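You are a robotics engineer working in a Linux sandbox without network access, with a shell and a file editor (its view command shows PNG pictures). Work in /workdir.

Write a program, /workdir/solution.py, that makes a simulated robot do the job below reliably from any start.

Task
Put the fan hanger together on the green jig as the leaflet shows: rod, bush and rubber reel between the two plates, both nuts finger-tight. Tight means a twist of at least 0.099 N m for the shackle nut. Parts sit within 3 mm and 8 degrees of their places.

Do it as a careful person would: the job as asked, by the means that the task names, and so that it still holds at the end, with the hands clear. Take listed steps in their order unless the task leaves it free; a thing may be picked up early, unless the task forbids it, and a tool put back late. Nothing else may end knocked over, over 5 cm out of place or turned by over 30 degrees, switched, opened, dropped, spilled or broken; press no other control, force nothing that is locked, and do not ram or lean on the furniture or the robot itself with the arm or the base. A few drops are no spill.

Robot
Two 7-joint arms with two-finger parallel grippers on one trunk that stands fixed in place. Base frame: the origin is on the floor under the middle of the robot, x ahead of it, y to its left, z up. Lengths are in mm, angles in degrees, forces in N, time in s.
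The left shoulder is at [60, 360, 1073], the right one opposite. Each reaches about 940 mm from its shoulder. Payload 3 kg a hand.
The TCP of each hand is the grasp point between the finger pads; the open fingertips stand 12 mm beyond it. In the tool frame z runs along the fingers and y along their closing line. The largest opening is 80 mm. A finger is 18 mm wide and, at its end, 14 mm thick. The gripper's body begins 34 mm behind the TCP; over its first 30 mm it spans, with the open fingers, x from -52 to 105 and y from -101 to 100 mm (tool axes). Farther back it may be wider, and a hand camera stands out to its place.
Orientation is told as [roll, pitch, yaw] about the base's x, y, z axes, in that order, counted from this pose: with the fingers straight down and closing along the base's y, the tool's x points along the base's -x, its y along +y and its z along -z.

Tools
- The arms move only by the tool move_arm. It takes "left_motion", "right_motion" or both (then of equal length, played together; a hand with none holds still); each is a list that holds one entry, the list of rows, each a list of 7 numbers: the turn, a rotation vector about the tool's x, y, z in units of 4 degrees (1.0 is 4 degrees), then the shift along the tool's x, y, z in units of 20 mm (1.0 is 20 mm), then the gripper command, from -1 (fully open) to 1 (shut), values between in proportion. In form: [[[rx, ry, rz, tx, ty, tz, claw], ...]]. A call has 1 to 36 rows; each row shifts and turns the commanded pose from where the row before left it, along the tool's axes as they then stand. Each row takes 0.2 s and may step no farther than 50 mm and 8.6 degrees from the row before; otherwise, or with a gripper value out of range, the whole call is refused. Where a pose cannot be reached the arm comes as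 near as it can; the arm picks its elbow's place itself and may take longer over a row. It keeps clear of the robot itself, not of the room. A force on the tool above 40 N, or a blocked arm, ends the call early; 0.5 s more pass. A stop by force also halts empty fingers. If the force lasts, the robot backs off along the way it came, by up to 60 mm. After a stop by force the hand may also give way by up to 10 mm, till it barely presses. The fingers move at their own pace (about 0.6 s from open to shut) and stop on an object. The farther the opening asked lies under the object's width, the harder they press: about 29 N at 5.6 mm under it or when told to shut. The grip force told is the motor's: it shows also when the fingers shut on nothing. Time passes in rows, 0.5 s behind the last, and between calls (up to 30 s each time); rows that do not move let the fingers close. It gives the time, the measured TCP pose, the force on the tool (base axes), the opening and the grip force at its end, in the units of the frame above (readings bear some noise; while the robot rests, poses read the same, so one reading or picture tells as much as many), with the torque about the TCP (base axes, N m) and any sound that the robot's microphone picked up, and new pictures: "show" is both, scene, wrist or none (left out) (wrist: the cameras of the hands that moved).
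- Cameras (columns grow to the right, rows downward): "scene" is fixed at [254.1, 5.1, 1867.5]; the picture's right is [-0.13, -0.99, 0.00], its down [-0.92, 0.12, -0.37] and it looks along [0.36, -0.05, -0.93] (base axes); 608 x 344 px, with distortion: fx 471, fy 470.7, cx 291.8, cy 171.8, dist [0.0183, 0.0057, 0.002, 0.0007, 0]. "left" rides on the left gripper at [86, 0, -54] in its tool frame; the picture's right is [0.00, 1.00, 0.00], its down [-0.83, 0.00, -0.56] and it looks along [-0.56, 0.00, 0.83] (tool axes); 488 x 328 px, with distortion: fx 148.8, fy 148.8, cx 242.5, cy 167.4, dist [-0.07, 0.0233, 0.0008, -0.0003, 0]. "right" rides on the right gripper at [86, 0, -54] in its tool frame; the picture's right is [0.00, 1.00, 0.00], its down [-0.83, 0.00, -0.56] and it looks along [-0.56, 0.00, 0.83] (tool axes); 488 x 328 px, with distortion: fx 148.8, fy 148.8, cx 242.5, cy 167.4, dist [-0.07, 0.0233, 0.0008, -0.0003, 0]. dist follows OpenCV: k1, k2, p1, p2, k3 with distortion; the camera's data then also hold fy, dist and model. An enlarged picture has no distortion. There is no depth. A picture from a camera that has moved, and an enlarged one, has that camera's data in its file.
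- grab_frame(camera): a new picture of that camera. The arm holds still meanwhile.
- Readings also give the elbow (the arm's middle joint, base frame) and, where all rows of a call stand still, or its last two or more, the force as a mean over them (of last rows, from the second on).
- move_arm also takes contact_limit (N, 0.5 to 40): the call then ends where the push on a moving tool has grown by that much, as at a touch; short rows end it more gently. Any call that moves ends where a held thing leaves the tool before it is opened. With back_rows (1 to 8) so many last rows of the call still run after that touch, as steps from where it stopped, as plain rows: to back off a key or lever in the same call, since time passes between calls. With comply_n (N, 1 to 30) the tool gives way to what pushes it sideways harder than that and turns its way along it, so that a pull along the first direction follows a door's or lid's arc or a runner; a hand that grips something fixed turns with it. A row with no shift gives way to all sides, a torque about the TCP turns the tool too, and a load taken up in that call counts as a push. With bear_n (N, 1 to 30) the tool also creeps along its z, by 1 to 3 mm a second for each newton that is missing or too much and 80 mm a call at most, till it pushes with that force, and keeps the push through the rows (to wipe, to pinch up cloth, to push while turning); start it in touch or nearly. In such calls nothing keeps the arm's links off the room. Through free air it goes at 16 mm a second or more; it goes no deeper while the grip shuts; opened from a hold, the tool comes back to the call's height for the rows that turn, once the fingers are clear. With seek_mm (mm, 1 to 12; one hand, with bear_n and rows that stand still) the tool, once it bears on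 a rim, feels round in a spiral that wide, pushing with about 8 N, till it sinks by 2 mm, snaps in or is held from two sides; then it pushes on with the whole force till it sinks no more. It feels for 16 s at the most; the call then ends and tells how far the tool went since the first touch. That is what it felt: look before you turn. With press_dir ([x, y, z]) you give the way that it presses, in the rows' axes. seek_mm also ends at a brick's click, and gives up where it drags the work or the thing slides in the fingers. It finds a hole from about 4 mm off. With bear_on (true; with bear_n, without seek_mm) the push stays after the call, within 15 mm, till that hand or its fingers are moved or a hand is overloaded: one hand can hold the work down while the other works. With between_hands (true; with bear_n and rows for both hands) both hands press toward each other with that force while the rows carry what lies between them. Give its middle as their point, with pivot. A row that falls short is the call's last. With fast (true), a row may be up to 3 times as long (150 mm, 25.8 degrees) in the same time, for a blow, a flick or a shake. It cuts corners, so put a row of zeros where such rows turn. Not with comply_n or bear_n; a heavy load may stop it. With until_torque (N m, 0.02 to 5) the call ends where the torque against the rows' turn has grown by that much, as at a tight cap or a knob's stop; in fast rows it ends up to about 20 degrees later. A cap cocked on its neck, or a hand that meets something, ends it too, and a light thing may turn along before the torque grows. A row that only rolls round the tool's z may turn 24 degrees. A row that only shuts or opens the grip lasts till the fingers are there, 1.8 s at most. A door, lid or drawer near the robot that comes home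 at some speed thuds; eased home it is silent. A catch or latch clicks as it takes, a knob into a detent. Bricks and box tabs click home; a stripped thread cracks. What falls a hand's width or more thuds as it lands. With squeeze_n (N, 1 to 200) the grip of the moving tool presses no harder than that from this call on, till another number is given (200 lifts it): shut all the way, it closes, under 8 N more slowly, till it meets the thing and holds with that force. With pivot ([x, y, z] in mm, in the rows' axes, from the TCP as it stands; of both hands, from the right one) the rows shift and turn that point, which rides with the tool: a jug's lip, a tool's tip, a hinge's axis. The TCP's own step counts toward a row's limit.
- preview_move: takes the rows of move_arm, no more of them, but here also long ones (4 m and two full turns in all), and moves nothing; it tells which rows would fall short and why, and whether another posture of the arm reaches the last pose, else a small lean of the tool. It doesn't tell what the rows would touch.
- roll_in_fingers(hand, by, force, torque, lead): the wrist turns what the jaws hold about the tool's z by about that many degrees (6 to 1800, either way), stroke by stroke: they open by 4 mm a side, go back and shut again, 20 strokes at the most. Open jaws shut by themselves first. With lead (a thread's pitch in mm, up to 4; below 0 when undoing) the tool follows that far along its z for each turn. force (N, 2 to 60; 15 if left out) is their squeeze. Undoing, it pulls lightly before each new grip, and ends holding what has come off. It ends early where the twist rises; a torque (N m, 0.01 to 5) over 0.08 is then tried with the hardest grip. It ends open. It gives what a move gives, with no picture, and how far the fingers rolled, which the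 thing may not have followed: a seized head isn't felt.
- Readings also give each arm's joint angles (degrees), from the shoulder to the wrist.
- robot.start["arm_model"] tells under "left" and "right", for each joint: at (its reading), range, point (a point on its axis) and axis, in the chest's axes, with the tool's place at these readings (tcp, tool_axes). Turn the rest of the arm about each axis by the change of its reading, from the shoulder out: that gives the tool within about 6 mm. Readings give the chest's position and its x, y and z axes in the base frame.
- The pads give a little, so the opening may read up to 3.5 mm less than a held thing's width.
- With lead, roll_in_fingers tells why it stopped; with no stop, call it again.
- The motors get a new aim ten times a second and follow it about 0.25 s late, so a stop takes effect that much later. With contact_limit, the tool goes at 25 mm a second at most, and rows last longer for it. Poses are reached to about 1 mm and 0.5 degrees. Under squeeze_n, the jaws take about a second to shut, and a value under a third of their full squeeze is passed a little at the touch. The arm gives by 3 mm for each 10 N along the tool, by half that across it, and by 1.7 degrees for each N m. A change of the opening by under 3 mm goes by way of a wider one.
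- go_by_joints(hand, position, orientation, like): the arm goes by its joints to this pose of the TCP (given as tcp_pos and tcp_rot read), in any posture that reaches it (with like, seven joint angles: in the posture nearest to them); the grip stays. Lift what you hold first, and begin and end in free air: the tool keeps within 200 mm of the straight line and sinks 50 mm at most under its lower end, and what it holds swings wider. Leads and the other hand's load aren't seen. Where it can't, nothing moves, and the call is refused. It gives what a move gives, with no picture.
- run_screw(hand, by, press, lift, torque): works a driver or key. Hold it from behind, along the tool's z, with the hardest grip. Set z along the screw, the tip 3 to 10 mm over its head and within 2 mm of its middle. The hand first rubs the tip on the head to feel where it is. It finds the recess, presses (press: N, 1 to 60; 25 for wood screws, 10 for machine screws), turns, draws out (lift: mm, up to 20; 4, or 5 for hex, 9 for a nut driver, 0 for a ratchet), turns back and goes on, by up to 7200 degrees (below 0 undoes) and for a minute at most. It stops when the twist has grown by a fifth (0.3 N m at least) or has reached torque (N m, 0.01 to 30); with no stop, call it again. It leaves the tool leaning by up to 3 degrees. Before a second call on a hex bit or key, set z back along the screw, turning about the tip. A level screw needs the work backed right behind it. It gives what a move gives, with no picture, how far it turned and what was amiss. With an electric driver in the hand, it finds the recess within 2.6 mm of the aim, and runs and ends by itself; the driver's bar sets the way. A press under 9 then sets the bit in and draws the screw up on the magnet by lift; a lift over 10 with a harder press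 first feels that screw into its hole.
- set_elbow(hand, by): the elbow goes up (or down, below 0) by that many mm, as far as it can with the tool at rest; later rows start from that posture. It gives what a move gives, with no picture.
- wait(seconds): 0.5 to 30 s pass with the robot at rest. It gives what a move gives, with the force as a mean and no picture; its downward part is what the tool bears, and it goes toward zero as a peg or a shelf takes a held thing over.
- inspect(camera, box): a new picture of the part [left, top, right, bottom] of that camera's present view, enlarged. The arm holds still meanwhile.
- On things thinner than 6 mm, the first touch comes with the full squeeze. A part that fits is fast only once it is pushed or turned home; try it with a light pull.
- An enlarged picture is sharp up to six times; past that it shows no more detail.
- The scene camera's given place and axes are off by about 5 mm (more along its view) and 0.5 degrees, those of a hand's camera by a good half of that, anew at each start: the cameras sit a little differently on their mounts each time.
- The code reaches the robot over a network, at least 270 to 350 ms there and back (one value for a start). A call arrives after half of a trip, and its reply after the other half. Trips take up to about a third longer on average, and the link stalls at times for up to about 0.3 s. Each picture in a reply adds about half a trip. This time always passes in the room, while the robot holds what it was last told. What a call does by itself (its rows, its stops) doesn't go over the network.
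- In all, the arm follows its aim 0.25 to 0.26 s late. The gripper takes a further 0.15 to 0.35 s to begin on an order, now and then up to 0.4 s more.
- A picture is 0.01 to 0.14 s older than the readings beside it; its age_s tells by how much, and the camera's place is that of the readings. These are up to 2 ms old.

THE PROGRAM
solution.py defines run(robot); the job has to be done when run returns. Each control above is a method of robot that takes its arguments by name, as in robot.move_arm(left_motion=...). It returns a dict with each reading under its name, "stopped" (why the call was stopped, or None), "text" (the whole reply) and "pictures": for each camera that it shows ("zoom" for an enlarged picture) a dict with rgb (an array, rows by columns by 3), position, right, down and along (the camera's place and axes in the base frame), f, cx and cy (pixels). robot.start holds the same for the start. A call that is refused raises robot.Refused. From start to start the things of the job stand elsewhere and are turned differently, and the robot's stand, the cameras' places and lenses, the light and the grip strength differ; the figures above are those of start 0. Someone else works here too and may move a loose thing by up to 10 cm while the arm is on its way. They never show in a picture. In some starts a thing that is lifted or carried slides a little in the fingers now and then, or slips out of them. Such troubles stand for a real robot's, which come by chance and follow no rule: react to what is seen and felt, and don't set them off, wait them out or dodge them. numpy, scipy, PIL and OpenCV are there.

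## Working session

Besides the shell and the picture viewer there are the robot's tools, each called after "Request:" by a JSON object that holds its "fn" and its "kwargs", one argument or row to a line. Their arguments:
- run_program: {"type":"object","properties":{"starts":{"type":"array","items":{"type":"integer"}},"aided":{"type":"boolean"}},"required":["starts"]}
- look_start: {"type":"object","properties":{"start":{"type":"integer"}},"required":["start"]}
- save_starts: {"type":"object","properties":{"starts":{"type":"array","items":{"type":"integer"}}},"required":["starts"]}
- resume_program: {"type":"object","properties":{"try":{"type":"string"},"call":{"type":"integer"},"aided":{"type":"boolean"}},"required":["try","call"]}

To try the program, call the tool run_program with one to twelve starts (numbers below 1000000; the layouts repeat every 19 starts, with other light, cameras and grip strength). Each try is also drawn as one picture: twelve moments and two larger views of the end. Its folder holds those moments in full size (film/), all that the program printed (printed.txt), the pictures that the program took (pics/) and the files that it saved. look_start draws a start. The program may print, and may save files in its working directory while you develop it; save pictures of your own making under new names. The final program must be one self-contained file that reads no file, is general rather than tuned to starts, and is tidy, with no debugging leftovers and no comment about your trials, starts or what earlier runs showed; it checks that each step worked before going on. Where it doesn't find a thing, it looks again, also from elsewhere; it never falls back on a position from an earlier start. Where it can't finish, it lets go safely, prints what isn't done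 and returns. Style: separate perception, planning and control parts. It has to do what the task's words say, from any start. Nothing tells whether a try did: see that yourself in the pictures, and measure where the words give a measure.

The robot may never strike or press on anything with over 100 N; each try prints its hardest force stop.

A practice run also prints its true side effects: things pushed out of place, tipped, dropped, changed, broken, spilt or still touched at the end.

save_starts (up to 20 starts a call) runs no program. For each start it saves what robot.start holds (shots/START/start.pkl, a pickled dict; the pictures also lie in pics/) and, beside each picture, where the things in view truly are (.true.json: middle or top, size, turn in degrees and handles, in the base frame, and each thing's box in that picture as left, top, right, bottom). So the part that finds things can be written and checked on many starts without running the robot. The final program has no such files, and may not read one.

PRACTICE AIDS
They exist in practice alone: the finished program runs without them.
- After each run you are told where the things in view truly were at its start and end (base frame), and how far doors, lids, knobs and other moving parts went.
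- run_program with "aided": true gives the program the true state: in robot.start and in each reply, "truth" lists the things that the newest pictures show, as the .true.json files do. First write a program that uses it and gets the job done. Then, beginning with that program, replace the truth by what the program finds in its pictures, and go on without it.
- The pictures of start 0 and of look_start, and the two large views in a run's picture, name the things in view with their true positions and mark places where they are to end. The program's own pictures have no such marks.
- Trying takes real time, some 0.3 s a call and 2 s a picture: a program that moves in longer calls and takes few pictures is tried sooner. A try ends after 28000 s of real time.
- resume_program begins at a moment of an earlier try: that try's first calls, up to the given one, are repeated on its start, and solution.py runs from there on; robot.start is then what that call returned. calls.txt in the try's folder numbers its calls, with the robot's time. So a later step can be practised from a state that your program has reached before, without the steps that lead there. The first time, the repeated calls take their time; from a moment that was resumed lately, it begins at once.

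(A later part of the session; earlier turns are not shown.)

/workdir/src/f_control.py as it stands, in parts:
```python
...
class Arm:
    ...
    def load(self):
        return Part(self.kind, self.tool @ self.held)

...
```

```bash
cd /workdir && cat src/e_planning.py
```

```text
# ======================================================================================
# Planning: grasps and routes that the arms can reach and where the hands have room
# ======================================================================================

SIGN = {"left": 1, "right": -1}
DOWN = np.diag([-1.0, 1.0, -1.0])
FINGERTIPS = rectangle(-9, 9, -9, 9, 12)
CLEAR = BENCH + 64       # what is this high passes over every part
LEANS = (0, 10, -10, 20, -20, -23, 30, 38, 45)
RELAY_COST = 25.0        # of setting a part down on the way and taking it anew


def tool_axes(yaw, lean=0.0):
    """Fingers down and turned by yaw; a lean about the closing line lifts the camera."""
    return turn(Z, yaw) @ turn(Y, lean) @ DOWN


def tool_yaw(tool):
    return heading(tool.R[:, 1]) - 90


def shoulder(side):
    return np.array([60.0, 360.0 * SIGN[side], 1073.0])


def spare_reach(side, tool):
    """How much farther the wrist could go from the shoulder."""
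    flange = (tool(-207 * Z) - shoulder(side)) @ tool.R
    return 715 - np.hypot(flange[2], np.hypot(*flange[:2]) - 88)


def wrist_roll(side, tool):
    """How far the last joint is from the middle of its range, which ends at 164."""
    bearing = heading(tool(-207 * Z) - shoulder(side))
    return wrap(tool_yaw(tool) - bearing + 45 * SIGN[side])


def upright_tool(side, point, roll):
    """The upright tool with a given wrist roll, as near to a point as is easy to reach."""
    out = (point - shoulder(side)) * [1, 1, 0]
    point = point - unit(out) * max(np.linalg.norm(out) - 775, 0)
    return Pose(point, tool_axes(heading(out) - 45 * SIGN[side] + roll))


def lifted_to(tool, height, points=FINGERTIPS):
    """The tool raised so that none of its points is under a height."""
    return tool.shifted(max(height - tool(points)[:, 2].min(), 0) * Z)


def hand_points(opening):
    """Points that fill the hand, in the tool's frame."""
    finger = np.vstack([lattice(-9, 9, 0, 14, -5, 12, 3.6), lattice(-10, 10, 5, 21, -15, -8, 7),
                        lattice(-10, 10, 10, 30, -34, -18, 7)]) + opening / 2 * Y
    return np.vstack([finger, finger * [1, -1, 1],
                      lattice(-30, 30, -103, 103, -32, -32, 7),
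                      lattice(-32, 32, -103, 103, -100, -40, 16),
                      lattice(-52, 45, -25, 25, -100, -36, 8),
                      lattice(62, 107, -20, 20, -75, -34, 7),
                      lattice(-42, 42, -42, 42, -260, -100, 21)])


def load_points(kind, held):
    return held(kind.shape.points[::len(kind.shape.points) // 300 + 1])


def between(side, start, end, step=40.0):
    """Poses from start to end, a row apart; the wrist turns the way that its range allows."""
    swing = wrap(tool_yaw(end) - tool_yaw(start))
    swing += 360 * round((wrist_roll(side, end) - wrist_roll(side, start) - swing) / 360)
    tilt = turn_vector(start.R.T @ turn(Z, -swing) @ end.R)
    count = int(max(np.linalg.norm(end.p - start.p) / step,
                    (abs(swing) + np.linalg.norm(tilt)) / 7.5)) + 1
    return [Pose(start.p + t * (end.p - start.p), turn(Z, t * swing) @ start.R @ turn(tilt, t))
            for t in np.arange(1, count + 1) / count]


class Terrain:
    """The height of what stands on the bench, on a grid of 1 mm."""

    CORNER, SIZE = np.array([150, -800]), np.array([1000, 1600])

    def __init__(self, points, bodies=()):
        self.heights = np.zeros(self.SIZE, np.float32)
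        solids = [pose(solid.corners) for shape, pose in bodies for solid in shape.solids]
        for corners in sorted(solids, key=lambda corners: corners[:, 2].max()):
            outline = cv2.convexHull(np.column_stack(self.cells(corners)[::-1]))
            cv2.fillConvexPoly(self.heights, outline, corners[:, 2].max())
        dotted = np.zeros_like(self.heights)
        np.maximum.at(dotted, self.cells(points), points[:, 2])
        self.heights = np.maximum(self.heights, cv2.dilate(dotted, np.ones((7, 7))))
        self.padded = self.highest_within(12) + 6

    def cells(self, points):
        return tuple(np.clip(np.rint(points[:, :2] - self.CORNER), 0, self.SIZE - 1).astype(np.int32).T)

    def highest_within(self, radius):
        disc = cv2.getStructuringElement(cv2.MORPH_ELLIPSE, (2 * radius + 1,) * 2)
        return cv2.dilate(self.heights, disc)

    def crowding(self, points):
        """A cost that is high where the points run into something, and low where they come near."""
        cells, z = self.cells(points), points[:, 2]
        inside = np.clip(np.maximum(self.heights[cells], BENCH) - z, 0, 3).sum()
        near = np.clip(self.padded[cells] - z, 0, 3).sum()
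        return 15 * np.sqrt(inside) + 0.6 * np.sqrt(near)


def strain(side, tool):
    """The cost of a pose to the arm: for its lean and for coming near the arm's limits."""
    spare, roll = spare_reach(side, tool), abs(wrist_roll(side, tool))
    if spare < -5 or roll > 164:
        return np.inf
    return (0.3 * angle_between(tool.R[:, 2], -Z) + 0.1 * max(30 - spare, 0) + 2 * max(8 - spare, 0)
            + 0.01 * roll + 0.2 * max(roll - 135, 0) + 3 * max(roll - 156, 0))


def grasps(part):
    """All ways to grip a part from above, as (its pose, the tool's pose, cost)."""
    kind = part.kind
    if part.upright:
        twins = [part.pose.spun(a) for a in range(0, 360, kind.period)]
        ways = [(pose, heading(pose.R[:, 0]) + side) for pose in twins for side in kind.sides]
    else:
        ways = [(part.pose, heading(part.pose.R[:, 2]) + side) for side in (0, 180)]
    floor = max(part.foot - kind.overhang, BENCH + 0.7)
    for (pose, camera), (rank, hold), lean in itertools.product(ways, enumerate(kind.holds), LEANS):
        tool = Pose(pose(hold), tool_axes(camera + 180, lean)) @ Pose(-PAD * Z)
        yield pose, lifted_to(tool, floor), 3.0 * rank


@dataclass
class Transfer:
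    """Which hand takes a part and how, and the poses at which it may let go of it."""
    cost: float
    side: str
    part: Part
    tool: Pose
    held: Pose
    targets: list
    direct: bool = True


class Planner:
    def __init__(self, scene):
        self.scene = scene
        self.shunned = []         # (side, tool) of what was tried and went wrong

    def terrain(self, side, without=None):
        scene = self.scene
        bodies = [part.body for part in scene.loose if part is not without]
        return Terrain(scene.clutter, bodies + (scene.bodies(side, without) if side in scene.jig else []))

    def cost(self, side, tool, points, terrain):
        cost = strain(side, tool)
        if cost == np.inf:
            return cost
        return cost + terrain.crowding(tool(points)) + 40 * sum(
            side == other_side and flat_distance(tool.p, other.p) < 15
            and np.linalg.norm(turn_vector(tool.R.T @ other.R)) < 25
            for other_side, other in self.shunned)

    def seats(self, side, step):
        """The poses that fulfil a step."""
        return [self.scene.jig[side] @ Pose(step.place).spun(a) for a in range(0, 360, step.period)]

    def best_target(self, side, kind, held, targets, terrain):
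        """The target at which the hand has the easiest time, and its cost."""
        points, to_tool = hand_points(kind.opening), held.inverse()
        costs = [self.cost(side, lifted_to(target @ to_tool, target(kind.mouth)[2] + 1), points, terrain)
                 + 0.8 * angle_between(target.R[:, 2], Z) for target in targets]
        return min(costs), targets[np.argmin(costs)]

    def best_transfer(self, part, hands, targets_for):
        """The cheapest way to bring a part to a target. hands maps each side to its tool's pose."""
        best, points = None, hand_points(part.kind.opening)
        for side, now in hands.items():
            terrain = self.terrain(side, without=part)
            ways = [(cost + self.cost(side, tool, points, terrain) + 0.01 * np.linalg.norm(tool.p - now.p)
                     + 0.01 * np.linalg.norm(turn_vector(tool.R.T @ now.R)), pose, tool)
                    for pose, tool, cost in grasps(part)]
            for cost, pose, tool in sorted(ways, key=lambda way: way[0]):
                if cost >= (best.cost if best else np.inf):
                    break
                held = tool.inverse() @ pose
                targets = targets_for(side, held)
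                cost += self.best_target(side, part.kind, held, targets, terrain)[0]
                if cost < (best.cost if best else np.inf):
                    best = Transfer(cost, side, part, tool, held, targets)
        return best

    def free_spot(self, part, goal):
        """A bare place on the bench that both hands reach, not far off the part's way."""
        scene = self.scene
        terrain = Terrain(scene.surface, [other.body for other in scene.loose])
        seen = cv2.morphologyEx((terrain.heights > 0).astype(np.uint8), cv2.MORPH_CLOSE, np.ones((25, 25)))
        room = cv2.distanceTransform(seen * (terrain.heights < BENCH + 8), cv2.DIST_L2, 5)
        spots = lattice(300, 900, -400, 400, BENCH, BENCH, 8)
        far = np.max([np.linalg.norm((spots - shoulder(side))[:, :2], axis=1) for side in SIGN], axis=0)
        cells = terrain.cells(spots)
        cost = (np.linalg.norm(spots - part.middle, axis=1) + np.linalg.norm(spots - goal, axis=1)
                + 30 * np.maximum(42 - room[cells], 0) + 30 * np.maximum(far - 780, 0)
                + 3 * np.maximum(cv2.dilate(terrain.heights, np.ones((181, 181)))[cells] - BENCH - 45, 0))
        return spots[cost.argmin()]

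    def transfer(self, part, step, hands, takers):
        """How one of the takers brings a part to its place, or first to a free spot; or None."""
        def seats(side, _):
            return self.seats(side, step)

        def on_spot(_, held):
            """Upright, or so near to it that a part that was lying settles on its foot."""
            closing = held.R[1]
            tilts = [0] if part.upright else np.linspace(-1, 1, 7) * part.kind.settles
            return [spot.spun(a) @ Pose(R=turn(closing, tilt)) for a in range(0, 360, 20) for tilt in tilts]

        takers = {side: hands[side] for side in takers}
        direct = self.best_transfer(part, takers, seats) if part.upright else None
        if direct and direct.cost < RELAY_COST:
            return direct
        goal = self.scene.jig["left"](step.place)
        spot = Pose(self.free_spot(part, goal) - part.kind.shape.low[2] * Z)
        relay = self.best_transfer(part, takers, on_spot)
        onward = self.best_transfer(Part(part.kind, spot), hands, seats)
        if relay and onward:
            relay.cost, relay.direct = relay.cost + RELAY_COST + onward.cost, False
            if not direct or relay.cost < direct.cost:
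                return relay
        return direct

    def lookout(self, transfer):
        """A pose over a grasp, drawn back till the camera is over the part if there is room."""
        side, part, tool = transfer.side, transfer.part, transfer.tool
        points, terrain = hand_points(part.kind.opening), self.terrain(side)
        tool = lifted_to(tool.shifted(50 * Z), CLEAR, points)
        back = (part.pose(part.kind.focus) - tool(CAMERA_MOUNT.p)) * [1, 1, 0]
        share = min((0.85, 0.6, 0.3, 0), key=lambda share:
                    self.cost(side, tool.shifted(share * back), points, terrain) - 15 * share)
        return tool.shifted(share * back)

    def route(self, side, start, end, points):
        """Poses that lead up, across and down, with the turn where there is room for it."""
        terrain, routes = self.terrain(side), []
        middle = (start.p + end.p) / 2
        for extra, pivot in itertools.product(
                (0, 50, 120, 200), (None, start.p, end.p, middle, middle - 100 * X, middle - 200 * X)):
            first, last = (lifted_to(pose, CLEAR + extra, points) for pose in (start, end))
            stops = [first, last]
            if pivot is not None:
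                point = np.array([*pivot[:2], max(first.p[2], last.p[2])])
                stops[1:1] = [Pose(point, turn(Z, heading(point - shoulder(side))
                                               - heading(pose.p - shoulder(side))) @ pose.R)
                              for pose in stops]
            across = [lifted_to(pose, CLEAR, points) for a, b in itertools.pairwise(stops)
                      for pose in between(side, a, b, 30)]
            poses = between(side, start, first, 20) + across + between(side, last, end, 20)
            trouble = sum(terrain.crowding(pose(points)) + 50 * max(-2 - spare_reach(side, pose), 0)
                          for pose in across)
            routes.append((trouble + 0.5 * len(poses), poses))
            if trouble == 0:
                break
        return min(routes, key=lambda entry: entry[0])[1]

    def strokes(self, step, active):
        """The side, the lean and the range of the tool's yaw, highest first, for turning a nut."""
        options, points = [], hand_points(NUT.opening)
        for side in SIGN:
            terrain = self.terrain(side, without=step)
            foot = self.scene.jig[side]([*step.place[:2], NUT_SEAT])
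            yaws = tool_yaw(upright_tool(side, foot, 0)) + np.arange(150, -151, -5)
            for lean in (0, 5, -5, 10, -10, 15, 20, 30):
                tools = [nut_grip(foot, yaw, lean) for yaw in yaws]
                runs, count = ndimage.label([spare_reach(side, tool) > 3
                                             and terrain.crowding(tool(points)) < 25 for tool in tools])
                for run in (yaws[runs == k + 1] for k in range(count)):
                    options.append((np.ptp(run) - 6 * abs(lean) + 30 * (side == active),
                                    side, lean, run[0], run[-1]))
        return max((option for option in options if option[3] - option[4] >= 90), default=[0])[1:]


def nut_grip(foot, yaw, lean):
    """The tool on a nut that sits on its bolt, with the fingertips a little over the nut's foot."""
    tool = Pose(foot + NUT.holds[0], tool_axes(yaw, lean)) @ Pose(-2 * PAD * Z)
    return lifted_to(tool, foot[2] + 2.0)
```

```bash
cd /workdir && cat src/f_control.py
```

```text
# ======================================================================================
# Control: the arms, and the job step by step
# ======================================================================================

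class Setback(Exception):
    """Something went wrong that another try may mend."""


class Arm:
    def __init__(self, robot, side):
        self.robot, self.side, self.readings = robot, side, robot.start
        self.asked_opening = 80.0
        self.correction = Pose()
        self.calibrated = False
        self.kind = None                  # what it holds
        self.gripped = self.held = None   # its pose in the tool's frame, at first and now

    def read(self, name):
        return np.asarray(self.readings[f"{self.side}_{name}"], float)

    @property
    def tool(self):
        axes = Rotation.from_euler("xyz", self.read("tcp_rot"), degrees=True).as_matrix()
        return Pose(self.read("tcp_pos"), axes @ DOWN)

    @property
    def load(self):
        return Part(self.kind, self.tool @ self.held)

    @property
    def points(self):
        points = hand_points(float(self.read("opening")))
        return np.vstack([points, load_points(self.kind, self.held)]) if self.kind else points

    def play(self, steps, **limits):
        """Plays steps given in the tool's frame. Tells whether one of the limits ended them."""
        claw = 1 - self.asked_opening / 40
        rows = [np.round([*turn_vector(step.R) / 4, *step.p / 20, claw], 6).tolist() for step in steps]
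        self.readings = self.robot.move_arm(**{f"{self.side}_motion": [rows]}, **limits)
        stopped = self.readings["stopped"] or ""
        slipped = "left the tool" in stopped
        if self.kind and (slipped or self.read("opening") < self.kind.width - 4.5):
            name = self.kind.name
            self.let_go()
            raise Setback(f"the {name} is not in the fingers")
        if stopped and not slipped and "asked" not in stopped:
            raise Setback(stopped)
        return "asked" in stopped

    def follow(self, poses, **limits):
        for first in range(0, len(poses), 36):
            chunk = [self.tool, *poses[first:first + 36]]
            if first:
                self.expect(poses[first - 1])
            if self.play([a.inverse() @ b for a, b in itertools.pairwise(chunk)], **limits):
                return True
        return False

    def expect(self, pose):
        if np.linalg.norm(self.tool.p - pose.p) > 9 or angle_between(self.tool.R[:, 1], pose.R[:, 1]) > 4:
            raise Setback(f"the {self.side} arm fell short")

    def move(self, pose, step=20.0):
        self.follow([*between(self.side, self.tool, pose, step), pose])
        self.expect(pose)

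    def feel(self, pose, step, limit=4.0):
        """Moves slowly, exactly and yielding sideways. Tells whether it touched something."""
        return self.follow(between(self.side, self.tool, pose, step), contact_limit=limit, comply_n=4)

    def grip(self, opening):
        self.asked_opening = opening
        self.play([Pose()])

    def let_go(self):
        opening, self.kind = self.kind.opening, None
        self.grip(opening)

    def view(self, picture):
        return View(picture, self.correction, hand_bodies(self.tool, float(self.read("opening"))))

    def glance(self):
        return self.view(self.robot.grab_frame(camera=self.side)["pictures"][self.side])

    def enlarge(self, frame):
        return self.view(self.robot.inspect(camera=self.side, box=frame)["pictures"]["zoom"])

    def look(self, point, extent):
        """An enlarged view of what lies within extent of a point."""
        picture = self.robot.start["pictures"][self.side]
        local = (self.tool @ CAMERA_MOUNT @ self.correction).inverse()(point)
        middle = cv2.projectPoints(local[None], np.zeros(3), np.zeros(3), *lens(picture))[0].ravel()
        size = np.array(np.shape(picture["rgb"])[1::-1])
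        half = size / 2 * np.clip(2 * extent * picture["f"] / max(local[2], 30) / size[1], 1 / 6, 0.9)
        middle = np.clip(middle, half, size - half)
        return self.enlarge(np.rint([*(middle - half), *(middle + half)]).astype(int).tolist())


class Fitter:
    """Does the job, checking each move by sight or touch."""

    TRIES = 9
    SEATED_TWIST, TIGHT_TWIST = 0.09, 0.18      # N m
    PROBES = ((0, 0), (1, 0), (-1, 0), (0, 1), (0, -1), (1, 1), (-1, -1), (1, -1), (-1, 1),
              (2, 0), (-2, 0), (0, 2), (0, -2))

    def __init__(self, robot):
        self.robot = robot
        self.arms = {side: Arm(robot, side) for side in SIGN}
        self.arm = self.arms["right"]
        self.scene = Scene()
        self.planner = Planner(self.scene)
        self.bar = None
        self.surveys = 0
        self.tight = set()
        self.sought = None        # the part being fetched, as it lay

    # ---- getting about

    @property
    def hands(self):
        return {side: arm.tool for side, arm in self.arms.items()}

    def travel(self, pose):
        arm = self.arm
        arm.follow([*self.planner.route(arm.side, arm.tool, pose, arm.points), pose])
        arm.expect(pose)

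    def park(self):
        self.travel(Pose([390, 480 * SIGN[self.arm.side], 1100], DOWN))

    def use(self, side):
        if side != self.arm.side:
            self.park()
            self.arm = self.arms[side]
        return self.arm

    def rise(self):
        self.arm.move(lifted_to(self.arm.tool, CLEAR, self.arm.points), 10)

    # ---- finding things

    def find_bar(self):
        """Finds the jig by its colour, in the first pictures or from other places."""
        views = [View(picture) for picture in self.robot.start["pictures"].values()]
        for x, y in itertools.product((480, 600), (-200, 0, 200)):
            bars = [bar for view in views for bar in green_bars(view)]
            if bars:
                return min(bars, key=lambda bar: sum(flat_distance(bar.p, other.p) for other in bars))
            arm = self.use("left" if y > 0 else "right")
            self.travel(Pose([x, y, 1100], DOWN))
            views = [arm.glance()]
        raise Setback("the jig is not to be seen")

    def calibrate(self, jig):
        """Measures the jig and the hand camera's place on the hand."""
        arm = self.arm
        along = next((x for x in (-26, 30, 90) if flat_distance(jig(x * X), shoulder(arm.side)) < 795), 150)
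        views = []
        for roll in SIGN[arm.side] * np.array([115, 0, -115]):
            self.travel(upright_tool(arm.side, jig([along, 0, 95]), roll))
            views.append(arm.look(jig([along, 0, 8]), 70 if along < 0 else 95))
        for shift in ((0, 0, 0), *ring(7, 0, 6)):
            correction, measured = calibrate(views, jig.shifted(shift), [8, 8, 2])
            if min(match(view, JIG, measured)[0] for view in views) > 0.7:
                arm.correction, arm.calibrated, self.scene.jig[arm.side] = correction, True, measured
                return
        raise Setback("the jig does not show clearly from close by")

    def survey(self):
        """Looks over the whole bench from above, each time from other places."""
        scene, close, points = self.scene, [], []
        self.bar = self.bar or self.find_bar()
        ahead, aside = ((-50, 0), (-85, 25), (-25, -25))[self.surveys % 3]
        self.surveys += 1
        for side in sorted(SIGN, key=lambda side: side != self.arm.side):
            arm, wide, enlarged = self.use(side), [], []
            arm.asked_opening = 80.0
            for k in range(5):
                offset = [ahead - 50 * (k % 2), SIGN[side] * (310 - 70 * k) + aside, 260]
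                self.travel(Pose(upright_tool(side, self.bar.p + offset, 0).p, DOWN))
                wide.append(arm.glance())
                enlarged.append(arm.enlarge([122, 38, 363, 200]))
            if not arm.calibrated:
                jig = next(iter(scene.jig.values()), None) or find_jig(enlarged, self.bar)
                if jig is None:
                    self.bar = None
                    raise Setback("the green thing is not the jig")
                scene.set_surface(surface_points(wide))
                self.calibrate(jig)
                for view in wide + enlarged:
                    view.correct(arm.correction)
            close += enlarged
            points.append(surface_points(wide))
        scene.loose = []
        scene.add_parts(Overlay(close, self.bar.p - 40 * X, (230, 520)), side)
        scene.set_surface(np.vstack(points), scene.bodies(side) + [part.body for part in scene.loose])

    def look_around(self, point):
        """Looks for the parts that have gone from their places, near a point."""
        arm, views = self.use(min(SIGN, key=lambda side: flat_distance(point, shoulder(side))
                                  - 80 * (side == self.arm.side))), []
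        self.rise()
        arm.asked_opening = 80.0
        point = np.array([min(point[0], self.bar.p[0] - 40), point[1], BENCH + 200])
        for offset in ((-40, -35, 0), (10, 0, 0), (-40, 35, 0)):
            self.travel(Pose(upright_tool(arm.side, point + offset, 0).p, DOWN))
            views.append(arm.enlarge([102, 22, 383, 211]))
        self.scene.add_parts(Overlay(views, point, (190, 190)), arm.side)

    def plan(self, step):
        """The best transfer of any part that would do for a step."""
        if not any(part.kind is step.kind for part in self.scene.loose):
            self.survey()
        for part in self.scene.loose:
            transfer = part.kind is step.kind and self.planner.transfer(part, step, self.hands, SIGN)
            if transfer:
                return transfer
        self.scene.loose = [part for part in self.scene.loose if part.kind is not step.kind]
        raise Setback(f"no {step.kind.name} is to be seen within reach")

    # ---- taking a part

    def sight(self, part, views):
        """Takes one more view of a loose part and measures it anew."""
        views.append(self.arm.look(part.pose(part.kind.focus), part.kind.extent + 5))
        pose = locate(views, part)
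        if pose is None:
            self.scene.mistaken.append(part)
            raise Setback(f"the {part.kind.name} is not where it was seen")
        part.pose = pose

    def approach(self, transfer, step):
        """Measures a part from close by. Gives the transfer as planned anew from there."""
        arm, part, views = self.use(transfer.side), transfer.part, []
        arm.asked_opening = part.kind.opening
        part.pose = transfer.tool @ transfer.held
        try:
            self.travel(self.planner.lookout(transfer))
            self.sight(part, views)
            transfer = self.planner.transfer(part, step, self.hands, [arm.side]) or transfer
            part.pose = transfer.tool @ transfer.held
            self.travel(lifted_to(transfer.tool.shifted(30 * Z), CLEAR, arm.points))
            if arm.feel(transfer.tool.shifted(16 * Z), 5, 5.0):
                raise Setback(f"the hand met something over the {part.kind.name}")
            self.sight(part, views)
        finally:
            self.planner.shunned.append((arm.side, transfer.tool))
        return transfer

    def take(self, transfer):
        """Feels the open fingers down beside a part, grips it and lifts it."""
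        arm, part, kind = self.arm, transfer.part, transfer.part.kind
        tool = part.pose @ transfer.held.inverse()
        for aside in (0, 0.45, -0.45):
            target = tool @ Pose(aside * kind.play * Y)
            arm.feel(target.shifted((arm.tool.p[2] + 1.5 - target.p[2]) * Z), 2.5, 10.0)
            if not arm.feel(target, 2.5, 5.0) or arm.tool.p[2] < tool.p[2] + 2.5:
                break
        if arm.tool(FINGERTIPS)[:, 2].min() > part.pose(kind.holds[0])[2] - 1.5:
            raise Setback(f"the fingers met something beside the {kind.name}")
        self.scene.loose.remove(part)
        arm.kind, arm.held = kind, transfer.held
        arm.grip(0.0)
        held = arm.tool.inverse() @ part.pose
        arm.gripped = arm.held = held.shifted(-held(kind.holds[0])[1] * Y)
        self.planner.shunned.pop()
        self.rise()

    def check_hold(self, blockers=()):
        """Measures how the part sits in the fingers, and tells whether it shows there."""
        arm = self.arm
        view = arm.look(arm.load.pose(arm.kind.focus), arm.kind.extent)
        held = locate_held(view, arm.kind, arm.tool, arm.gripped, blockers)
        arm.held = held or arm.held
        return held is not None

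    # ---- putting it down

    def easiest(self, targets):
        arm = self.arm
        cost, target = self.planner.best_target(arm.side, arm.kind, arm.held, targets,
                                                self.planner.terrain(arm.side))
        if cost == np.inf:
            raise Setback(f"the {arm.kind.name} cannot be put there as it is held")
        return target

    def hover(self, targets):
        """Carries the part over the easiest of the targets, and gives that."""
        arm, target = self.arm, self.easiest(targets)
        self.travel(lifted_to(target @ arm.held.inverse(), CLEAR + 3, arm.points))
        return target

    def set_down(self, targets):
        """Lowers the part in the hand till it touches, and lets go."""
        arm, target = self.arm, self.hover(targets)
        self.check_hold()
        tool = target @ arm.held.inverse()
        if not arm.feel(tool.shifted(10 * Z), 4):
            arm.feel(tool.shifted(-4 * Z), 1.2, 3.0)
        part = Part(arm.kind, target)
        if part.upright:
            axis = target.R[:, 2]
            part.pose = Pose(target.p, turn(unit(np.cross(axis, Z)), angle_between(axis, Z)) @ target.R)
        self.scene.loose.insert(0, part)
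        self.sought = None
        arm.let_go()
        self.rise()

    def put_aside(self):
        """Empties the hand: where its part came from, or else on a free spot."""
        arm = self.arm
        try:
            targets = [self.easiest([self.sought.pose])]
        except Setback:
            lowest = self.sought.foot - self.sought.pose.p[2]
            spot = self.planner.free_spot(arm.load, arm.tool.p) - lowest * Z
            targets = turns_about_z(Pose(spot, self.sought.pose.R), 180, 20)
        self.rise()
        self.set_down(targets)

    def sight_seat(self, step, seat):
        """The seat as it follows from a look at the jig and at the parts that guide this one."""
        arm, scene = self.arm, self.scene
        in_jig = scene.jig[arm.side].inverse() @ seat
        view = arm.look(scene.jig[arm.side]([in_jig(arm.kind.mouth)[0], 0, step.entry / 2 + 6]), 38)
        scene.refit_jig(arm.side, view, [arm.load.body])
        for guide in step.guides:
            pose = scene.see_fitted(arm.side, view, guide, scene.fitted[guide],
                                    [0.4, 0.4, 0, 0, 0, 0], [arm.load.body]) or scene.fitted[guide]
            in_jig = in_jig.shifted((pose.p - guide.place) * [1, 1, 0] / len(step.guides))
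        return scene.jig[arm.side] @ in_jig

    def insert(self, step, seats):
        """Feels the part in the hand onto its guide and down to its seat, and lets go."""
        arm, kind = self.arm, step.kind
        seat = self.hover(seats)
        if not self.check_hold():
            raise Setback(f"the {kind.name} does not sit in the fingers as it should")
        seat = self.sight_seat(step, seat)
        depth = BENCH + step.entry - seat(kind.mouth)[2]
        stride = 1.4 if step.guides else 0.55

        def height():
            return (arm.load.pose(kind.mouth) - seat(kind.mouth))[2]

        def bring(target, level, pace, limit=4.0):
            return arm.feel(target.shifted(level * Z) @ arm.held.inverse(), pace, limit)

        bring(seat, depth + 5, 4)
        for probe in self.PROBES:
            target = seat.shifted(turn(Z, tool_yaw(arm.tool)) @ [*probe, 0] * stride)
            bring(target, depth + 2, 1.5, 10.0)
            touched = bring(target, -5, 1.5)
            self.check_hold(self.scene.bodies(arm.side))
            fingertips = arm.tool(FINGERTIPS)[:, 2].min() - seat(kind.mouth)[2]
            if touched and min(height(), fingertips) < 2.0:
                arm.let_go()
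                self.rise()
                return seat
            arm.feel(arm.tool.shifted((depth + 2 - height()) * Z), 4, 20.0)
        raise Setback(f"the {step.name} does not go into its place")

    def sits(self, step, pose):
        """Tells by sight whether a step's part sits at a pose in the jig's frame."""
        arm, kind = self.arm, step.kind
        view = arm.look((self.scene.jig[arm.side] @ pose)(kind.focus), kind.extent + 3)
        spin = {ROUND: 0, 60: 10}.get(kind.period, 1)
        seen = self.scene.see_fitted(arm.side, view, step, pose, [0.5, 0.5, 1.5, 0.5, 0.5, spin])
        if seen is None or np.linalg.norm(seen(kind.mouth) - pose(kind.mouth)) > 2.5:
            return False
        self.scene.fitted[step] = seen
        return True

    def confirm(self, step, pose):
        """Makes sure that a step's part sits in its place, if need be from other sides."""
        arm, rolls = self.arm, [0, 70, -70]
        while not self.sits(step, pose):
            if not rolls:
                raise Setback(f"the {step.name} is not seen in its place")
            point = (self.scene.jig[arm.side] @ pose)(step.kind.focus)
            self.travel(upright_tool(arm.side, point + 70 * Z, rolls.pop(0)))

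    def fit_part(self, step):
        for _ in range(4):
            transfer = self.plan(step)
            self.sought = transfer.part
            transfer = self.approach(transfer, step)
            self.take(transfer)
            if transfer.direct:
                seat = self.insert(step, transfer.targets)
                self.confirm(step, self.scene.jig[self.arm.side].inverse() @ seat)
                self.sought = None
                return
            self.set_down(transfer.targets)
        raise Setback(f"there is no way to bring the {step.kind.name} to its place")

    def recover(self):
        """After a setback: empties the hand, and looks for a part that has gone astray."""
        arm = self.arm
        if arm.kind:
            self.put_aside()
        elif arm.asked_opening == 0:
            arm.grip(NUT.opening)
        self.rise()
        if self.sought:
            self.scene.loose = [part for part in self.scene.loose if part is not self.sought]
            self.sought = None
            self.look_around(arm.tool(CAMERA_MOUNT.p / 2))

    # ---- the nuts

    def screw(self, grip, foot, degrees, pace, twist):
        """Turns a gripped nut along its thread. Tells whether the twist rose to the limit."""
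        count = int(abs(degrees) / pace) + 1
        angle = degrees / count
        along = Pose(foot - max(angle, 0) / 360 * THREAD_LEAD * Z, turn(Z, -angle)) @ Pose(-foot)
        limits = {"until_torque": twist} if twist else {}
        return any(self.arm.play([grip.inverse() @ along @ grip] * min(count - done, 36), **limits)
                   for done in range(0, count, 36))

    def tighten(self, step):
        """Runs a nut down stroke by stroke till it sits on the plate and bears the full twist."""
        choice = self.planner.strokes(step, self.arm.side)
        if not choice:
            self.survey()
            raise Setback(f"no hand has room to turn the {step.name}")
        side, lean, highest, lowest = choice
        arm, scene = self.use(side), self.scene
        pace, seated = 7.5 if lean else 22.0, step in self.tight

        def next_grip():
            nut = scene.jig[side] @ scene.fitted[step]
            yaw = highest - (highest - heading(nut.R[:, 0])) % 60
            return nut_grip(nut.p, yaw, lean), nut.p, yaw

        def watch_nut():
            if not any(self.sits(step, scene.fitted[step].spun(a)) for a in (0, 20, -20)):
                raise Setback(f"the {step.name} is not seen on its bolt")

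        arm.asked_opening = NUT.opening
        self.travel(lifted_to(next_grip()[0], CLEAR))
        scene.refit_jig(side, arm.look(scene.jig[side]([step.place[0], 0, 20]), 45))
        for _ in range(60):
            watch_nut()
            grip, foot, yaw = next_grip()
            if arm.feel(grip, 4, 8.0) and arm.tool.p[2] > grip.p[2] + 3:
                raise Setback(f"the fingers met something beside the {step.name}")
            arm.grip(0.0)
            if abs(arm.read("opening") - NUT.width) > 2.5:
                raise Setback(f"the fingers missed the {step.name}")
            room = yaw - lowest
            if seated:
                stopped = self.screw(grip, foot, min(room, 90), 2.5, self.TIGHT_TWIST)
            else:
                stopped = self.screw(grip, foot, room, pace, self.SEATED_TWIST)
            turned = (yaw - tool_yaw(arm.tool) + 20) % 360 - 20
            arm.grip(NUT.opening)
            sunk = turned / 360 * THREAD_LEAD
            scene.fitted[step] = scene.fitted[step].spun(-turned).shifted(-sunk * Z)
            if seated and stopped:
                break
            seated = stopped
            self.screw(grip, foot, yaw - turned - next_grip()[2], pace, None)
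        else:
            raise Setback(f"the {step.name} does not get tight")
        watch_nut()
        self.rise()
        if scene.fitted[step].p[2] > NUT_SEAT + 1.5:
            raise Setback(f"the {step.name} binds before it reaches the plate")
        self.tight.add(step)

    # ---- the whole job

    def persist(self, action, *arguments):
        for attempt in itertools.count(1):
            try:
                if attempt > 1:
                    self.recover()
                return action(*arguments)
            except (Setback, self.robot.Refused) as setback:
                if attempt == self.TRIES:
                    raise
                print(f"Trying again: {setback}")

    def assemble(self):
        """Follows the leaflet; at the end the first nut is tried again, as the plate may settle."""
        self.persist(self.use, "left")
        self.persist(self.survey)
        for step in STEPS:
            self.persist(self.fit_part, step)
            if step.kind is NUT:
                self.persist(self.tighten, step)
        self.persist(self.tighten, STEPS[-2])

    def withdraw(self):
        """Leaves the work with empty hands."""
        if not self.arm.kind:
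            self.sought = None
        self.recover()
        self.park()


def run(robot):
    fitter = Fitter(robot)
    for stage in (fitter.assemble, lambda: fitter.persist(fitter.withdraw)):
        try:
            stage()
        except (Setback, robot.Refused) as setback:
            print(f"Giving up: {setback}")
    undone = [f"{step.name} not fitted" for step in STEPS if step not in fitter.scene.fitted]
    undone += [f"{step.name} not tight" for step in STEPS if step.kind is NUT and step not in fitter.tight]
    print("Not done: " + ", ".join(undone) if undone else "The hanger is together and both nuts are tight.")
```

```bash
cd /workdir && cat dbg.py lib.py show.py ed.py mk.sh lg.sh; ls; ls runs | tail -20; ls runs/017_start4
```

```text
# ---------------- development wrapper (not part of the final program)
import pickle,time,traceback,functools
np.set_printoptions(precision=2,suppress=True,linewidth=200)
def S(p): return f"{p.p}{Rotation.from_matrix(p.R).as_euler('xyz',degrees=True).round(1)}".replace('  ',' ')
def ST(p): return f"{p.p.round(1)} yaw {tool_yaw(p):.0f} lean {np.degrees(np.arcsin(p.R[2,0])):.0f}"
class DBG: log=None; pics=[]; calls=0; t=0; truth=None; depth=0; fitter=None; notes=[]; t0=time.time()
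def L(*a):
    a=[" ".join(" ".join(map(str,a)).split(" ")).replace("[ ","[")]; a=[__import__("re").sub(r"(?<=\S) +"," ",a[0])]
    if DBG.log is None: DBG.log=open('log.txt','w')
    print(f'[{DBG.calls} {DBG.t:.0f}s p{len(DBG.pics)-1}]',*a,file=DBG.log,flush=True)
def TR(name,near=None):
    t=DBG.truth; t=(t['things'] if isinstance(t,dict) else t) or []
    t=[x for x in t if x['name'].endswith(name)]
    if near is not None and t: t=[min(t,key=lambda x:np.linalg.norm(x['centre']-near))]; return f"truth-est {(t[0]['centre']-near).round(1)} yaw {t[0]['yaw']} tilt {t[0]['tilt']}"
    return [(x['centre'],x['yaw'],x['tilt']) for x in t] or ''
class Spy:
    def __init__(s,r): s._r=r; s.start=r.start; s.Refused=r.Refused
    def __getattr__(s,n):
        f=getattr(s._r,n)
        def g(**k):
            try: o=f(**k)
            except Exception as e: L('REFUSED',n,e); raise
            DBG.calls+=1; DBG.t=o.get('time_s',DBG.t)
            if n in('inspect','grab_frame'):
                a=DBG.fitter.arms[k['camera']]; z=dict(list(o['pictures'].values())[0]); DBG.truth=o.get('truth')
                z['rgb']=cv2.imencode('.jpg',np.asarray(z['rgb'],np.uint8),[cv2.IMWRITE_JPEG_QUALITY,98,cv2.IMWRITE_JPEG_SAMPLING_FACTOR,cv2.IMWRITE_JPEG_SAMPLING_FACTOR_444])[1]
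                DBG.pics.append(dict(z,tag=n,hand=a.side,tcp=(a.tool.p,a.tool.R),opening=float(a.read('opening')),corr=(a.correction.p,a.correction.R),truth=DBG.truth,marks=[],state={s:(j.p,j.R) for s,j in DBG.fitter.scene.jig.items()},fitted={s.name:(j.p,j.R) for s,j in DBG.fitter.scene.fitted.items()}))
            if n=='move_arm':
                h='left' if 'left_motion' in k else 'right'
                if (o['stopped'] and 'as much as was asked' not in o['stopped']) or 'until_torque' in k: L('    mv',len(k[h+'_motion'][0]),o[h+'_tcp_pos'],o[h+'_tcp_rot'],'F',o[h+'_force'],o[h+'_ft_torque'],'o',o[h+'_opening'],(o['stopped'] or '').split('; the comm')[0].replace('the force on the tool changed by as much as was asked','TOUCH'))
                ex=[l for l in o['text'].split('\n') if l and not l.startswith(('left','right','chest','time_s','stopped'))]
                if ex: L('    TEXT',ex); DBG.notes.append(f'{DBG.calls}:{ex[0][:60]}')
            return o
        return g
def mark(kind,*poses):
    for p in poses:
        if p is not None: DBG.pics[-1]['marks'].append((kind.name,p.p,p.R))
def hook(owner,name,before=None,after=None):
    f=owner[name] if isinstance(owner,dict) else getattr(owner,name)
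    @functools.wraps(f)
    def g(*a,**k):
        if before: before(*a,**k)
        t=time.process_time(); r=f(*a,**k); DBG.dt=time.process_time()-t
        if after: after(r,*a,**k)
        return r
    owner.__setitem__(name,g) if isinstance(owner,dict) else setattr(owner,name,g)
G=globals()
def _loc(r,views,part,*a):
    mark(part.kind,part.pose,r)
    L('  locate',part.kind.name,*( (S(r),'moved',r.p-part.pose.p,match(views[-1],part.kind.shape,r),TR(part.kind.name,Part(part.kind,r).middle)) if r else ('NONE',S(part.pose),TR(part.kind.name))))
hook(G,'locate',after=_loc)
def _held(r,view,kind,tool,held,*a):
    mark(kind,tool@held,r and tool@r)
    if not r: return L('  held NONE',TR(kind.name,Part(kind,tool@held).middle))
    A=turn(Z,tool_yaw(tool)).T@tool.R
    L('  held',kind.name,'d',A@(r(kind.mouth)-held(kind.mouth)),A@turn_vector(r.R@held.R.T),match(view,kind.shape,tool@r),TR(kind.name,Part(kind,tool@r).middle))
hook(G,'locate_held',after=_held)
hook(G,'calibrate',after=lambda r,views,*a:L('calibrate',S(r[0]),S(r[1]),[match(v,JIG,r[1])[0].round(2).item() for v in views]))
hook(Scene,'add_parts',after=lambda r,s,*a:L(f'parts {DBG.dt:.0f}s',*[f'\n      {p.kind.name} {S(p.pose)}' for p in s.loose]))
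def _sf(r,s,side,view,step,pose,fr,blockers=()):
    J=s.jig[side]; mark(step.kind,J@pose,r and J@r)
    L('  fitted',step.name,*((S(r),'d',r.p-pose.p,match(view,step.kind.shape,J@r,blockers=[*blockers,*s.bodies(side,step)]),TR(step.kind.name,Part(step.kind,J@r).middle)) if r else ('NONE',TR(step.kind.name))))
hook(Scene,'see_fitted',after=_sf)
hook(Scene,'refit_jig',after=lambda r,s,side,*a:L('  jig',S(s.jig[side])))
hook(Planner,'transfer',after=lambda r,s,part,*a:L(f' plan {DBG.dt:.1f}s',part.kind.name,*((r.side,'direct' if r.direct else f'relay {r.targets[0].p}',f'cost {r.cost:.0f}',ST(r.tool)) if r else ('NONE',))))
hook(Planner,'strokes',after=lambda r,*a:L(' strokes',r))
hook(Fitter,'hover',after=lambda r,s,*a:L(' hover',ST(s.arm.tool),'o',s.arm.read('opening')))
hook(Arm,'feel',after=lambda r,s,t,*a:L('    feel',ST(s.tool),'err',(s.tool.p-t.p).round(1),'F',s.read('force'),'TOUCH' if r else ''))
def _g0(s,o): DBG.p=s.tool.p
hook(Arm,'grip',before=_g0,after=lambda r,s,o:L('    grip',o,s.read('opening'),s.read('finger_force'),'jump',s.tool.p-DBG.p,'F',s.read('force')))
hook(Arm,'expect',before=lambda s,p:np.linalg.norm(s.tool.p-p.p)+angle_between(s.tool.R[:,1],p.R[:,1])>4 and L('  SHORT',s.side,ST(s.tool),'want',ST(p),spare_reach(s.side,p),wrist_roll(s.side,p),s.read('joint angles')))
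Fitter.TRIES=4
hook(Arm,'let_go',before=lambda s:L('  let go, mouth',s.load.pose(s.kind.mouth)))
hook(Fitter,'fit_part',before=lambda s,step:L('STEP',step.name))
hook(Fitter,'tighten',before=lambda s,step,*a:L('TIGHTEN',step.name))
hook(Fitter,'survey',before=lambda s:L('SURVEY'))
hook(Fitter,'look_around',before=lambda s,p:L('LOOK AROUND',p))
hook(Fitter,'__init__',after=lambda r,s,*a:setattr(DBG,'fitter',s))
Setback.__init__=lambda s,m:(Exception.__init__(s,m),L('SETBACK',m))[0]
_run=run
def run(robot):
    try: _run(Spy(robot))
    except Exception: L(traceback.format_exc()); print('CRASH',traceback.format_exc()[-400:])
    L('END',time.time()-DBG.t0,time.process_time())
    if DBG.notes: print(DBG.notes[:6])
    pickle.dump(DBG.pics,open('out.pkl','wb'))
import pickle,glob,time,os,sys
for f in sorted(glob.glob('/workdir/src/*.py')): exec(compile(open(f).read(),f,'exec'))
from mont import mont
np.set_printoptions(precision=2,suppress=True,linewidth=170)
def S(p): return f"{p.p} {Rotation.from_matrix(p.R).as_euler('xyz',degrees=True)}"
def ST(p): return f"yaw {tool_yaw(p):.0f} lean {np.degrees(np.arcsin(p.R[2,0])):.0f}"
JJ=pickle.load(open('/workdir/jigs.pkl','rb')); KN={k.name:k for k in KINDS}
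def mkview(z,corr=None):
    if z['rgb'].ndim<3: z['rgb']=cv2.imdecode(z['rgb'],1)
    P=Pose(*z['tcp']); v=View(z,corr or Pose(*z.get('corr',())),hand_bodies(P,z['opening'])); v.z=z; v.tool=P; return v
def draw(view,items,blockers=(),k=1,gamma=1):
    im=cv2.resize((255*(view.rgb[...,::-1]/255)**gamma).astype(np.uint8),None,fx=k,fy=k,interpolation=cv2.INTER_CUBIC)
    for shape,pose,*c in items:
        for u in ((view.outline(shape,pose,blockers)[1]+.5)*k-.5).round().astype(int): im[u[1],u[0]]=c[0] if c else (255,255,0)
    return im
def things(z):
    t=z['truth']; return (t['things'] if isinstance(t,dict) else t) or []
def load(run): return pickle.load(open(glob.glob(f'/workdir/runs/{run}/out.pkl')[-1],'rb'))
from lib import *
o=load(sys.argv[1]); ims=[]; idx=[i for a in sys.argv[2:] if a!='raw' for i in (range(int(a.split(':')[0]),int(a.split(':')[1])+1) if ':' in a else [int(a)])]
for i in idx:
    v=mkview(o[i]); m=[] if 'raw' in sys.argv else o[i]['marks']
    ims.append(draw(v,[(KN[n].shape,Pose(p,R),(0,0,255) if j==0 else (255,255,0)) for j,(n,p,R) in enumerate(m)],gamma=.8))
mont(ims,'v/a.png',min(3,len(ims)),idx)
def rep(path,*pairs):
    s=open('/workdir/'+path).read()
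    for a,b in zip(pairs[::2],pairs[1::2]):
        assert s.count(a)==1,(s.count(a),a)
        s=s.replace(a,b)
    open('/workdir/'+path,'w').write(s)
def span(path,a,b,new):
    s=open('/workdir/'+path).read(); assert s.count(a)==1,(s.count(a),a); i=s.index(a); j=s.index(b,i) if b else len(s)
    open('/workdir/'+path,'w').write(s[:i]+new+s[j:])
cat src/*.py $1 > solution.py; python3 -c "exec(open('solution.py').read())"
# lg.sh run from to
awk -v a=$2 -v b=$3 '/^\[/{n=substr($1,2)+0} n>=a&&n<=b' runs/$1/log.txt | sed 's/  */ /g; s/the force on the tool changed by as much as was asked/TOUCH/; s/stopped in row/r/; s/ (left hand)//; s/ (right hand)//; s/\.0\([],]\)/\1/g' | cut -c1-${4:-190}
cal13.pkl
dbg.py
e1.py
e2.py
e3.py
e4.py
e5.py
e6.py
e7.py
e8.py
ed.py
exp_arm.py
exp_base.py
jigs.pkl
layouts.pkl
lg.sh
lib.py
mk.sh
mont.py
old
pics
runs
shots
show.py
solution.py
src
start0
t1.py
t10.py
t11.py
t12.py
t13.py
t14.py
t15.py
t16.py
t17.py
t2.py
t3.py
t4.py
t5.py
t6.py
t7.py
t8.py
t9.py
v
013_start10
013_start12
013_start15
013_start3
013_start4
013_start5
013_start7
014_start0
014_start2
014_start7
014_start9
015_start0
015_start9
016_start9
017_start0
017_start14
017_start2
017_start4
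017_start7
017_start9
calls.txt
film
film.png
log.txt
out.pkl
pics
printed.txt
solution.py
```

```bash
cd /workdir && cat t14.py t15.py; python3 -c "
import pickle
s=pickle.load(open('shots/0/start.pkl','rb'))
import pprint; pprint.pprint(s['arm_model'],width=200,compact=True)"
```

```text
from lib import *
for f in sorted(glob.glob('shots/*/start.pkl')):
    s=int(f.split('/')[1]); p=pickle.load(open(f,'rb'))
    print(s,[ (k[0],(b.p[:2]-JJ[s%19]+[0,58]).round().tolist(),round(wrap(heading(b.R[:,0])-90,180))) for k,z in p['pictures'].items() for b in green_bars(View(z))])
for s in (0,3,4,5,7,10,12,15):
    o=load(f'013_start{s}'); p=pickle.load(open(f'shots/{s}/start.pkl','rb'))
    bar=[b for z in p['pictures'].values() for b in green_bars(View(z))][0]
    t=time.time(); j=find_jig([mkview(z) for z in o if z['tag']=='wide' and z['hand']=='left'],bar); out=f'{s} {time.time()-t:.1f} {j.p[:2]-JJ[s]} {heading(j.R[:,0]):.1f}'
    for h in SIGN:
        vs=[mkview(z) for z in o if z['hand']==h and z['tag']=='cal']; c,j=calibrate(vs,j,[8,8,2]); out+=f' {j.p[:2]-JJ[s]} {min(match(v,JIG,j)[0] for v in vs):.2f}'
    print(out)
from lib import *
L=pickle.load(open('layouts.pkl','rb'))
def scene_of(s):
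    sc=Scene(); J=np.r_[JJ[s],800.]; sc.jig={h:Pose(J,turn(Z,-90)) for h in SIGN}
    for x in L[s]:
        k=KN.get(x['name'].split()[-1])
        if k:
            R=turn(Z,x['yaw'])@turn(X,x['tilt']); c=(k.shape.low+k.shape.high)/2; P=Pose(x['centre']-R@c,R)
            if not x['tilt']: P.p[2]=k.rests[0].p[2]+(4.5 if x['centre'][2]==827 else 0)
            sc.loose.append(Part(k,P))
    G=lattice(-215,300,-560,560,1,1,6)
    def disc(c,r,h): G[np.hypot(*(G[:,:2]-c).T)<r+8,2]=h
    disc((205,-213),86,105); disc((165,-68),14,55); disc((213,177),84,34); disc((208,360),78,75); disc((210,20),50,45)
    q=Pose([68,-562,0],turn(Z,-14)).inverse()(G); m=(abs(q[:,1])<218)&(abs(q[:,0])<100); G[m,2]=275*(1-abs(q[m,0])/100)
    G+=J; T=Terrain(G,sc.bodies('left')+[p.body for p in sc.loose]); G[:,2]=T.highest_within(8)[T.cells(G)]
    sc.set_surface(G,sc.bodies('left')+[p.body for p in sc.loose]); return sc
if __name__=='__main__':
  for s in map(int,sys.argv[1:]):
    sc=scene_of(s); pl=Planner(sc); t=time.time(); out=[]; cur='right'; J=sc.jig['left']
    for st in STEPS:
        for it in range(3):
            hands={h:Pose(J.p+80*Z if h==cur else [390,480*SIGN[h],1100],DOWN) for h in SIGN}
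            part=next((p for p in sc.loose if p.kind is st.kind),None)
            if part is None: break
            tr=pl.transfer(part,st,hands,SIGN)
            if tr is None: out.append(st.kind.name+' NONE'); break
            sc.loose.remove(part); cur=tr.side
            c,g=pl.best_target(tr.side,st.kind,tr.held,tr.targets,pl.terrain(tr.side)); ln=lambda p:round(np.degrees(np.arcsin(p.R[2,0])))
            out.append(f"{st.kind.name}:{tr.side[0].upper()}{ln(tr.tool) or ''}({tr.cost:.0f})"+('' if tr.direct else f'>{(g.p-J.p)[:2].astype(int)}{ln(g@tr.held.inverse())}/{angle_between(g.R[:,2],Z):.0f}'))
            if tr.direct: break
            sc.loose.insert(0,Part(st.kind,Pose(g.p)))
        sc.fitted[st]=Pose(st.place)
        if st.kind is NUT: k=pl.strokes(st,cur); out.append(f'[{k[0][0]} {k[1]} {k[2]-k[3]:.0f}]' if k else 'NOSTROKE')
    print(s,f'{time.time()-t:.0f}s',*out)
{'left': {'at': [0.39, -19.85, -0.5, 128.85, -0.18, 71.01, -0.02],
          'axis': [[0.0, 0.0, -1.0], [0.0068, 1.0, 0.0], [0.3396, -0.0023, -0.9406], [-0.0013, 1.0, -0.0029], [-0.9455, -0.0003, 0.3255], [-0.0003, 1.0, 0.0], [0.0001, 0.0, 1.0]],
          'point': [[60.0, 360.0, 0.0], [60.0, 360.0, 0.0], [-47.3, 360.7, 297.2], [30.3, 360.9, 325.2], [420.2, 361.3, 278.3], [420.2, 361.3, 278.3], [508.2, 361.3, 171.2]],
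          'range': [[-164.0, 164.0], [-99.0, 99.0], [-164.0, 164.0], [6.0, 174.0], [-164.0, 164.0], [-33.0, 179.0], [-209.0, 119.0]],
          'slides': [False, False, False, False, False, False, False],
          'tcp': [508.2, 361.3, 71.2],
          'tool_axes': [[-1.0, 0.0001, 0.0001], [0.0001, 1.0, 0.0], [-0.0001, 0.0, -1.0]]},
 'right': {'at': [32.34, -17.73, 7.67, 131.07, 2.54, 66.54, 38.64],
           'axis': [[0.0, 0.0, 1.0], [-0.535, 0.8449, 0.0], [-0.2573, -0.163, 0.9525], [-0.6376, 0.7693, -0.0407], [0.7165, 0.5728, -0.3982], [-0.6244, 0.7811, 0.0001], [-0.0001, 0.0, -1.0]],
           'point': [[60.0, -360.0, 0.0], [60.0, -360.0, 0.0], [-21.3, -411.5, 301.0], [38.6, -360.5, 325.9], [337.1, -117.2, 248.6], [337.1, -117.2, 248.6], [405.8, -62.3, 141.6]],
           'range': [[-164.0, 164.0], [-99.0, 99.0], [-164.0, 164.0], [6.0, 174.0], [-164.0, 164.0], [-33.0, 179.0], [-209.0, 119.0]],
           'slides': [False, False, False, False, False, False, False],
           'tcp': [405.8, -62.3, 41.6],
           'tool_axes': [[-1.0, 0.0, 0.0001], [0.0, 1.0, 0.0], [-0.0001, 0.0, -1.0]]}}
```

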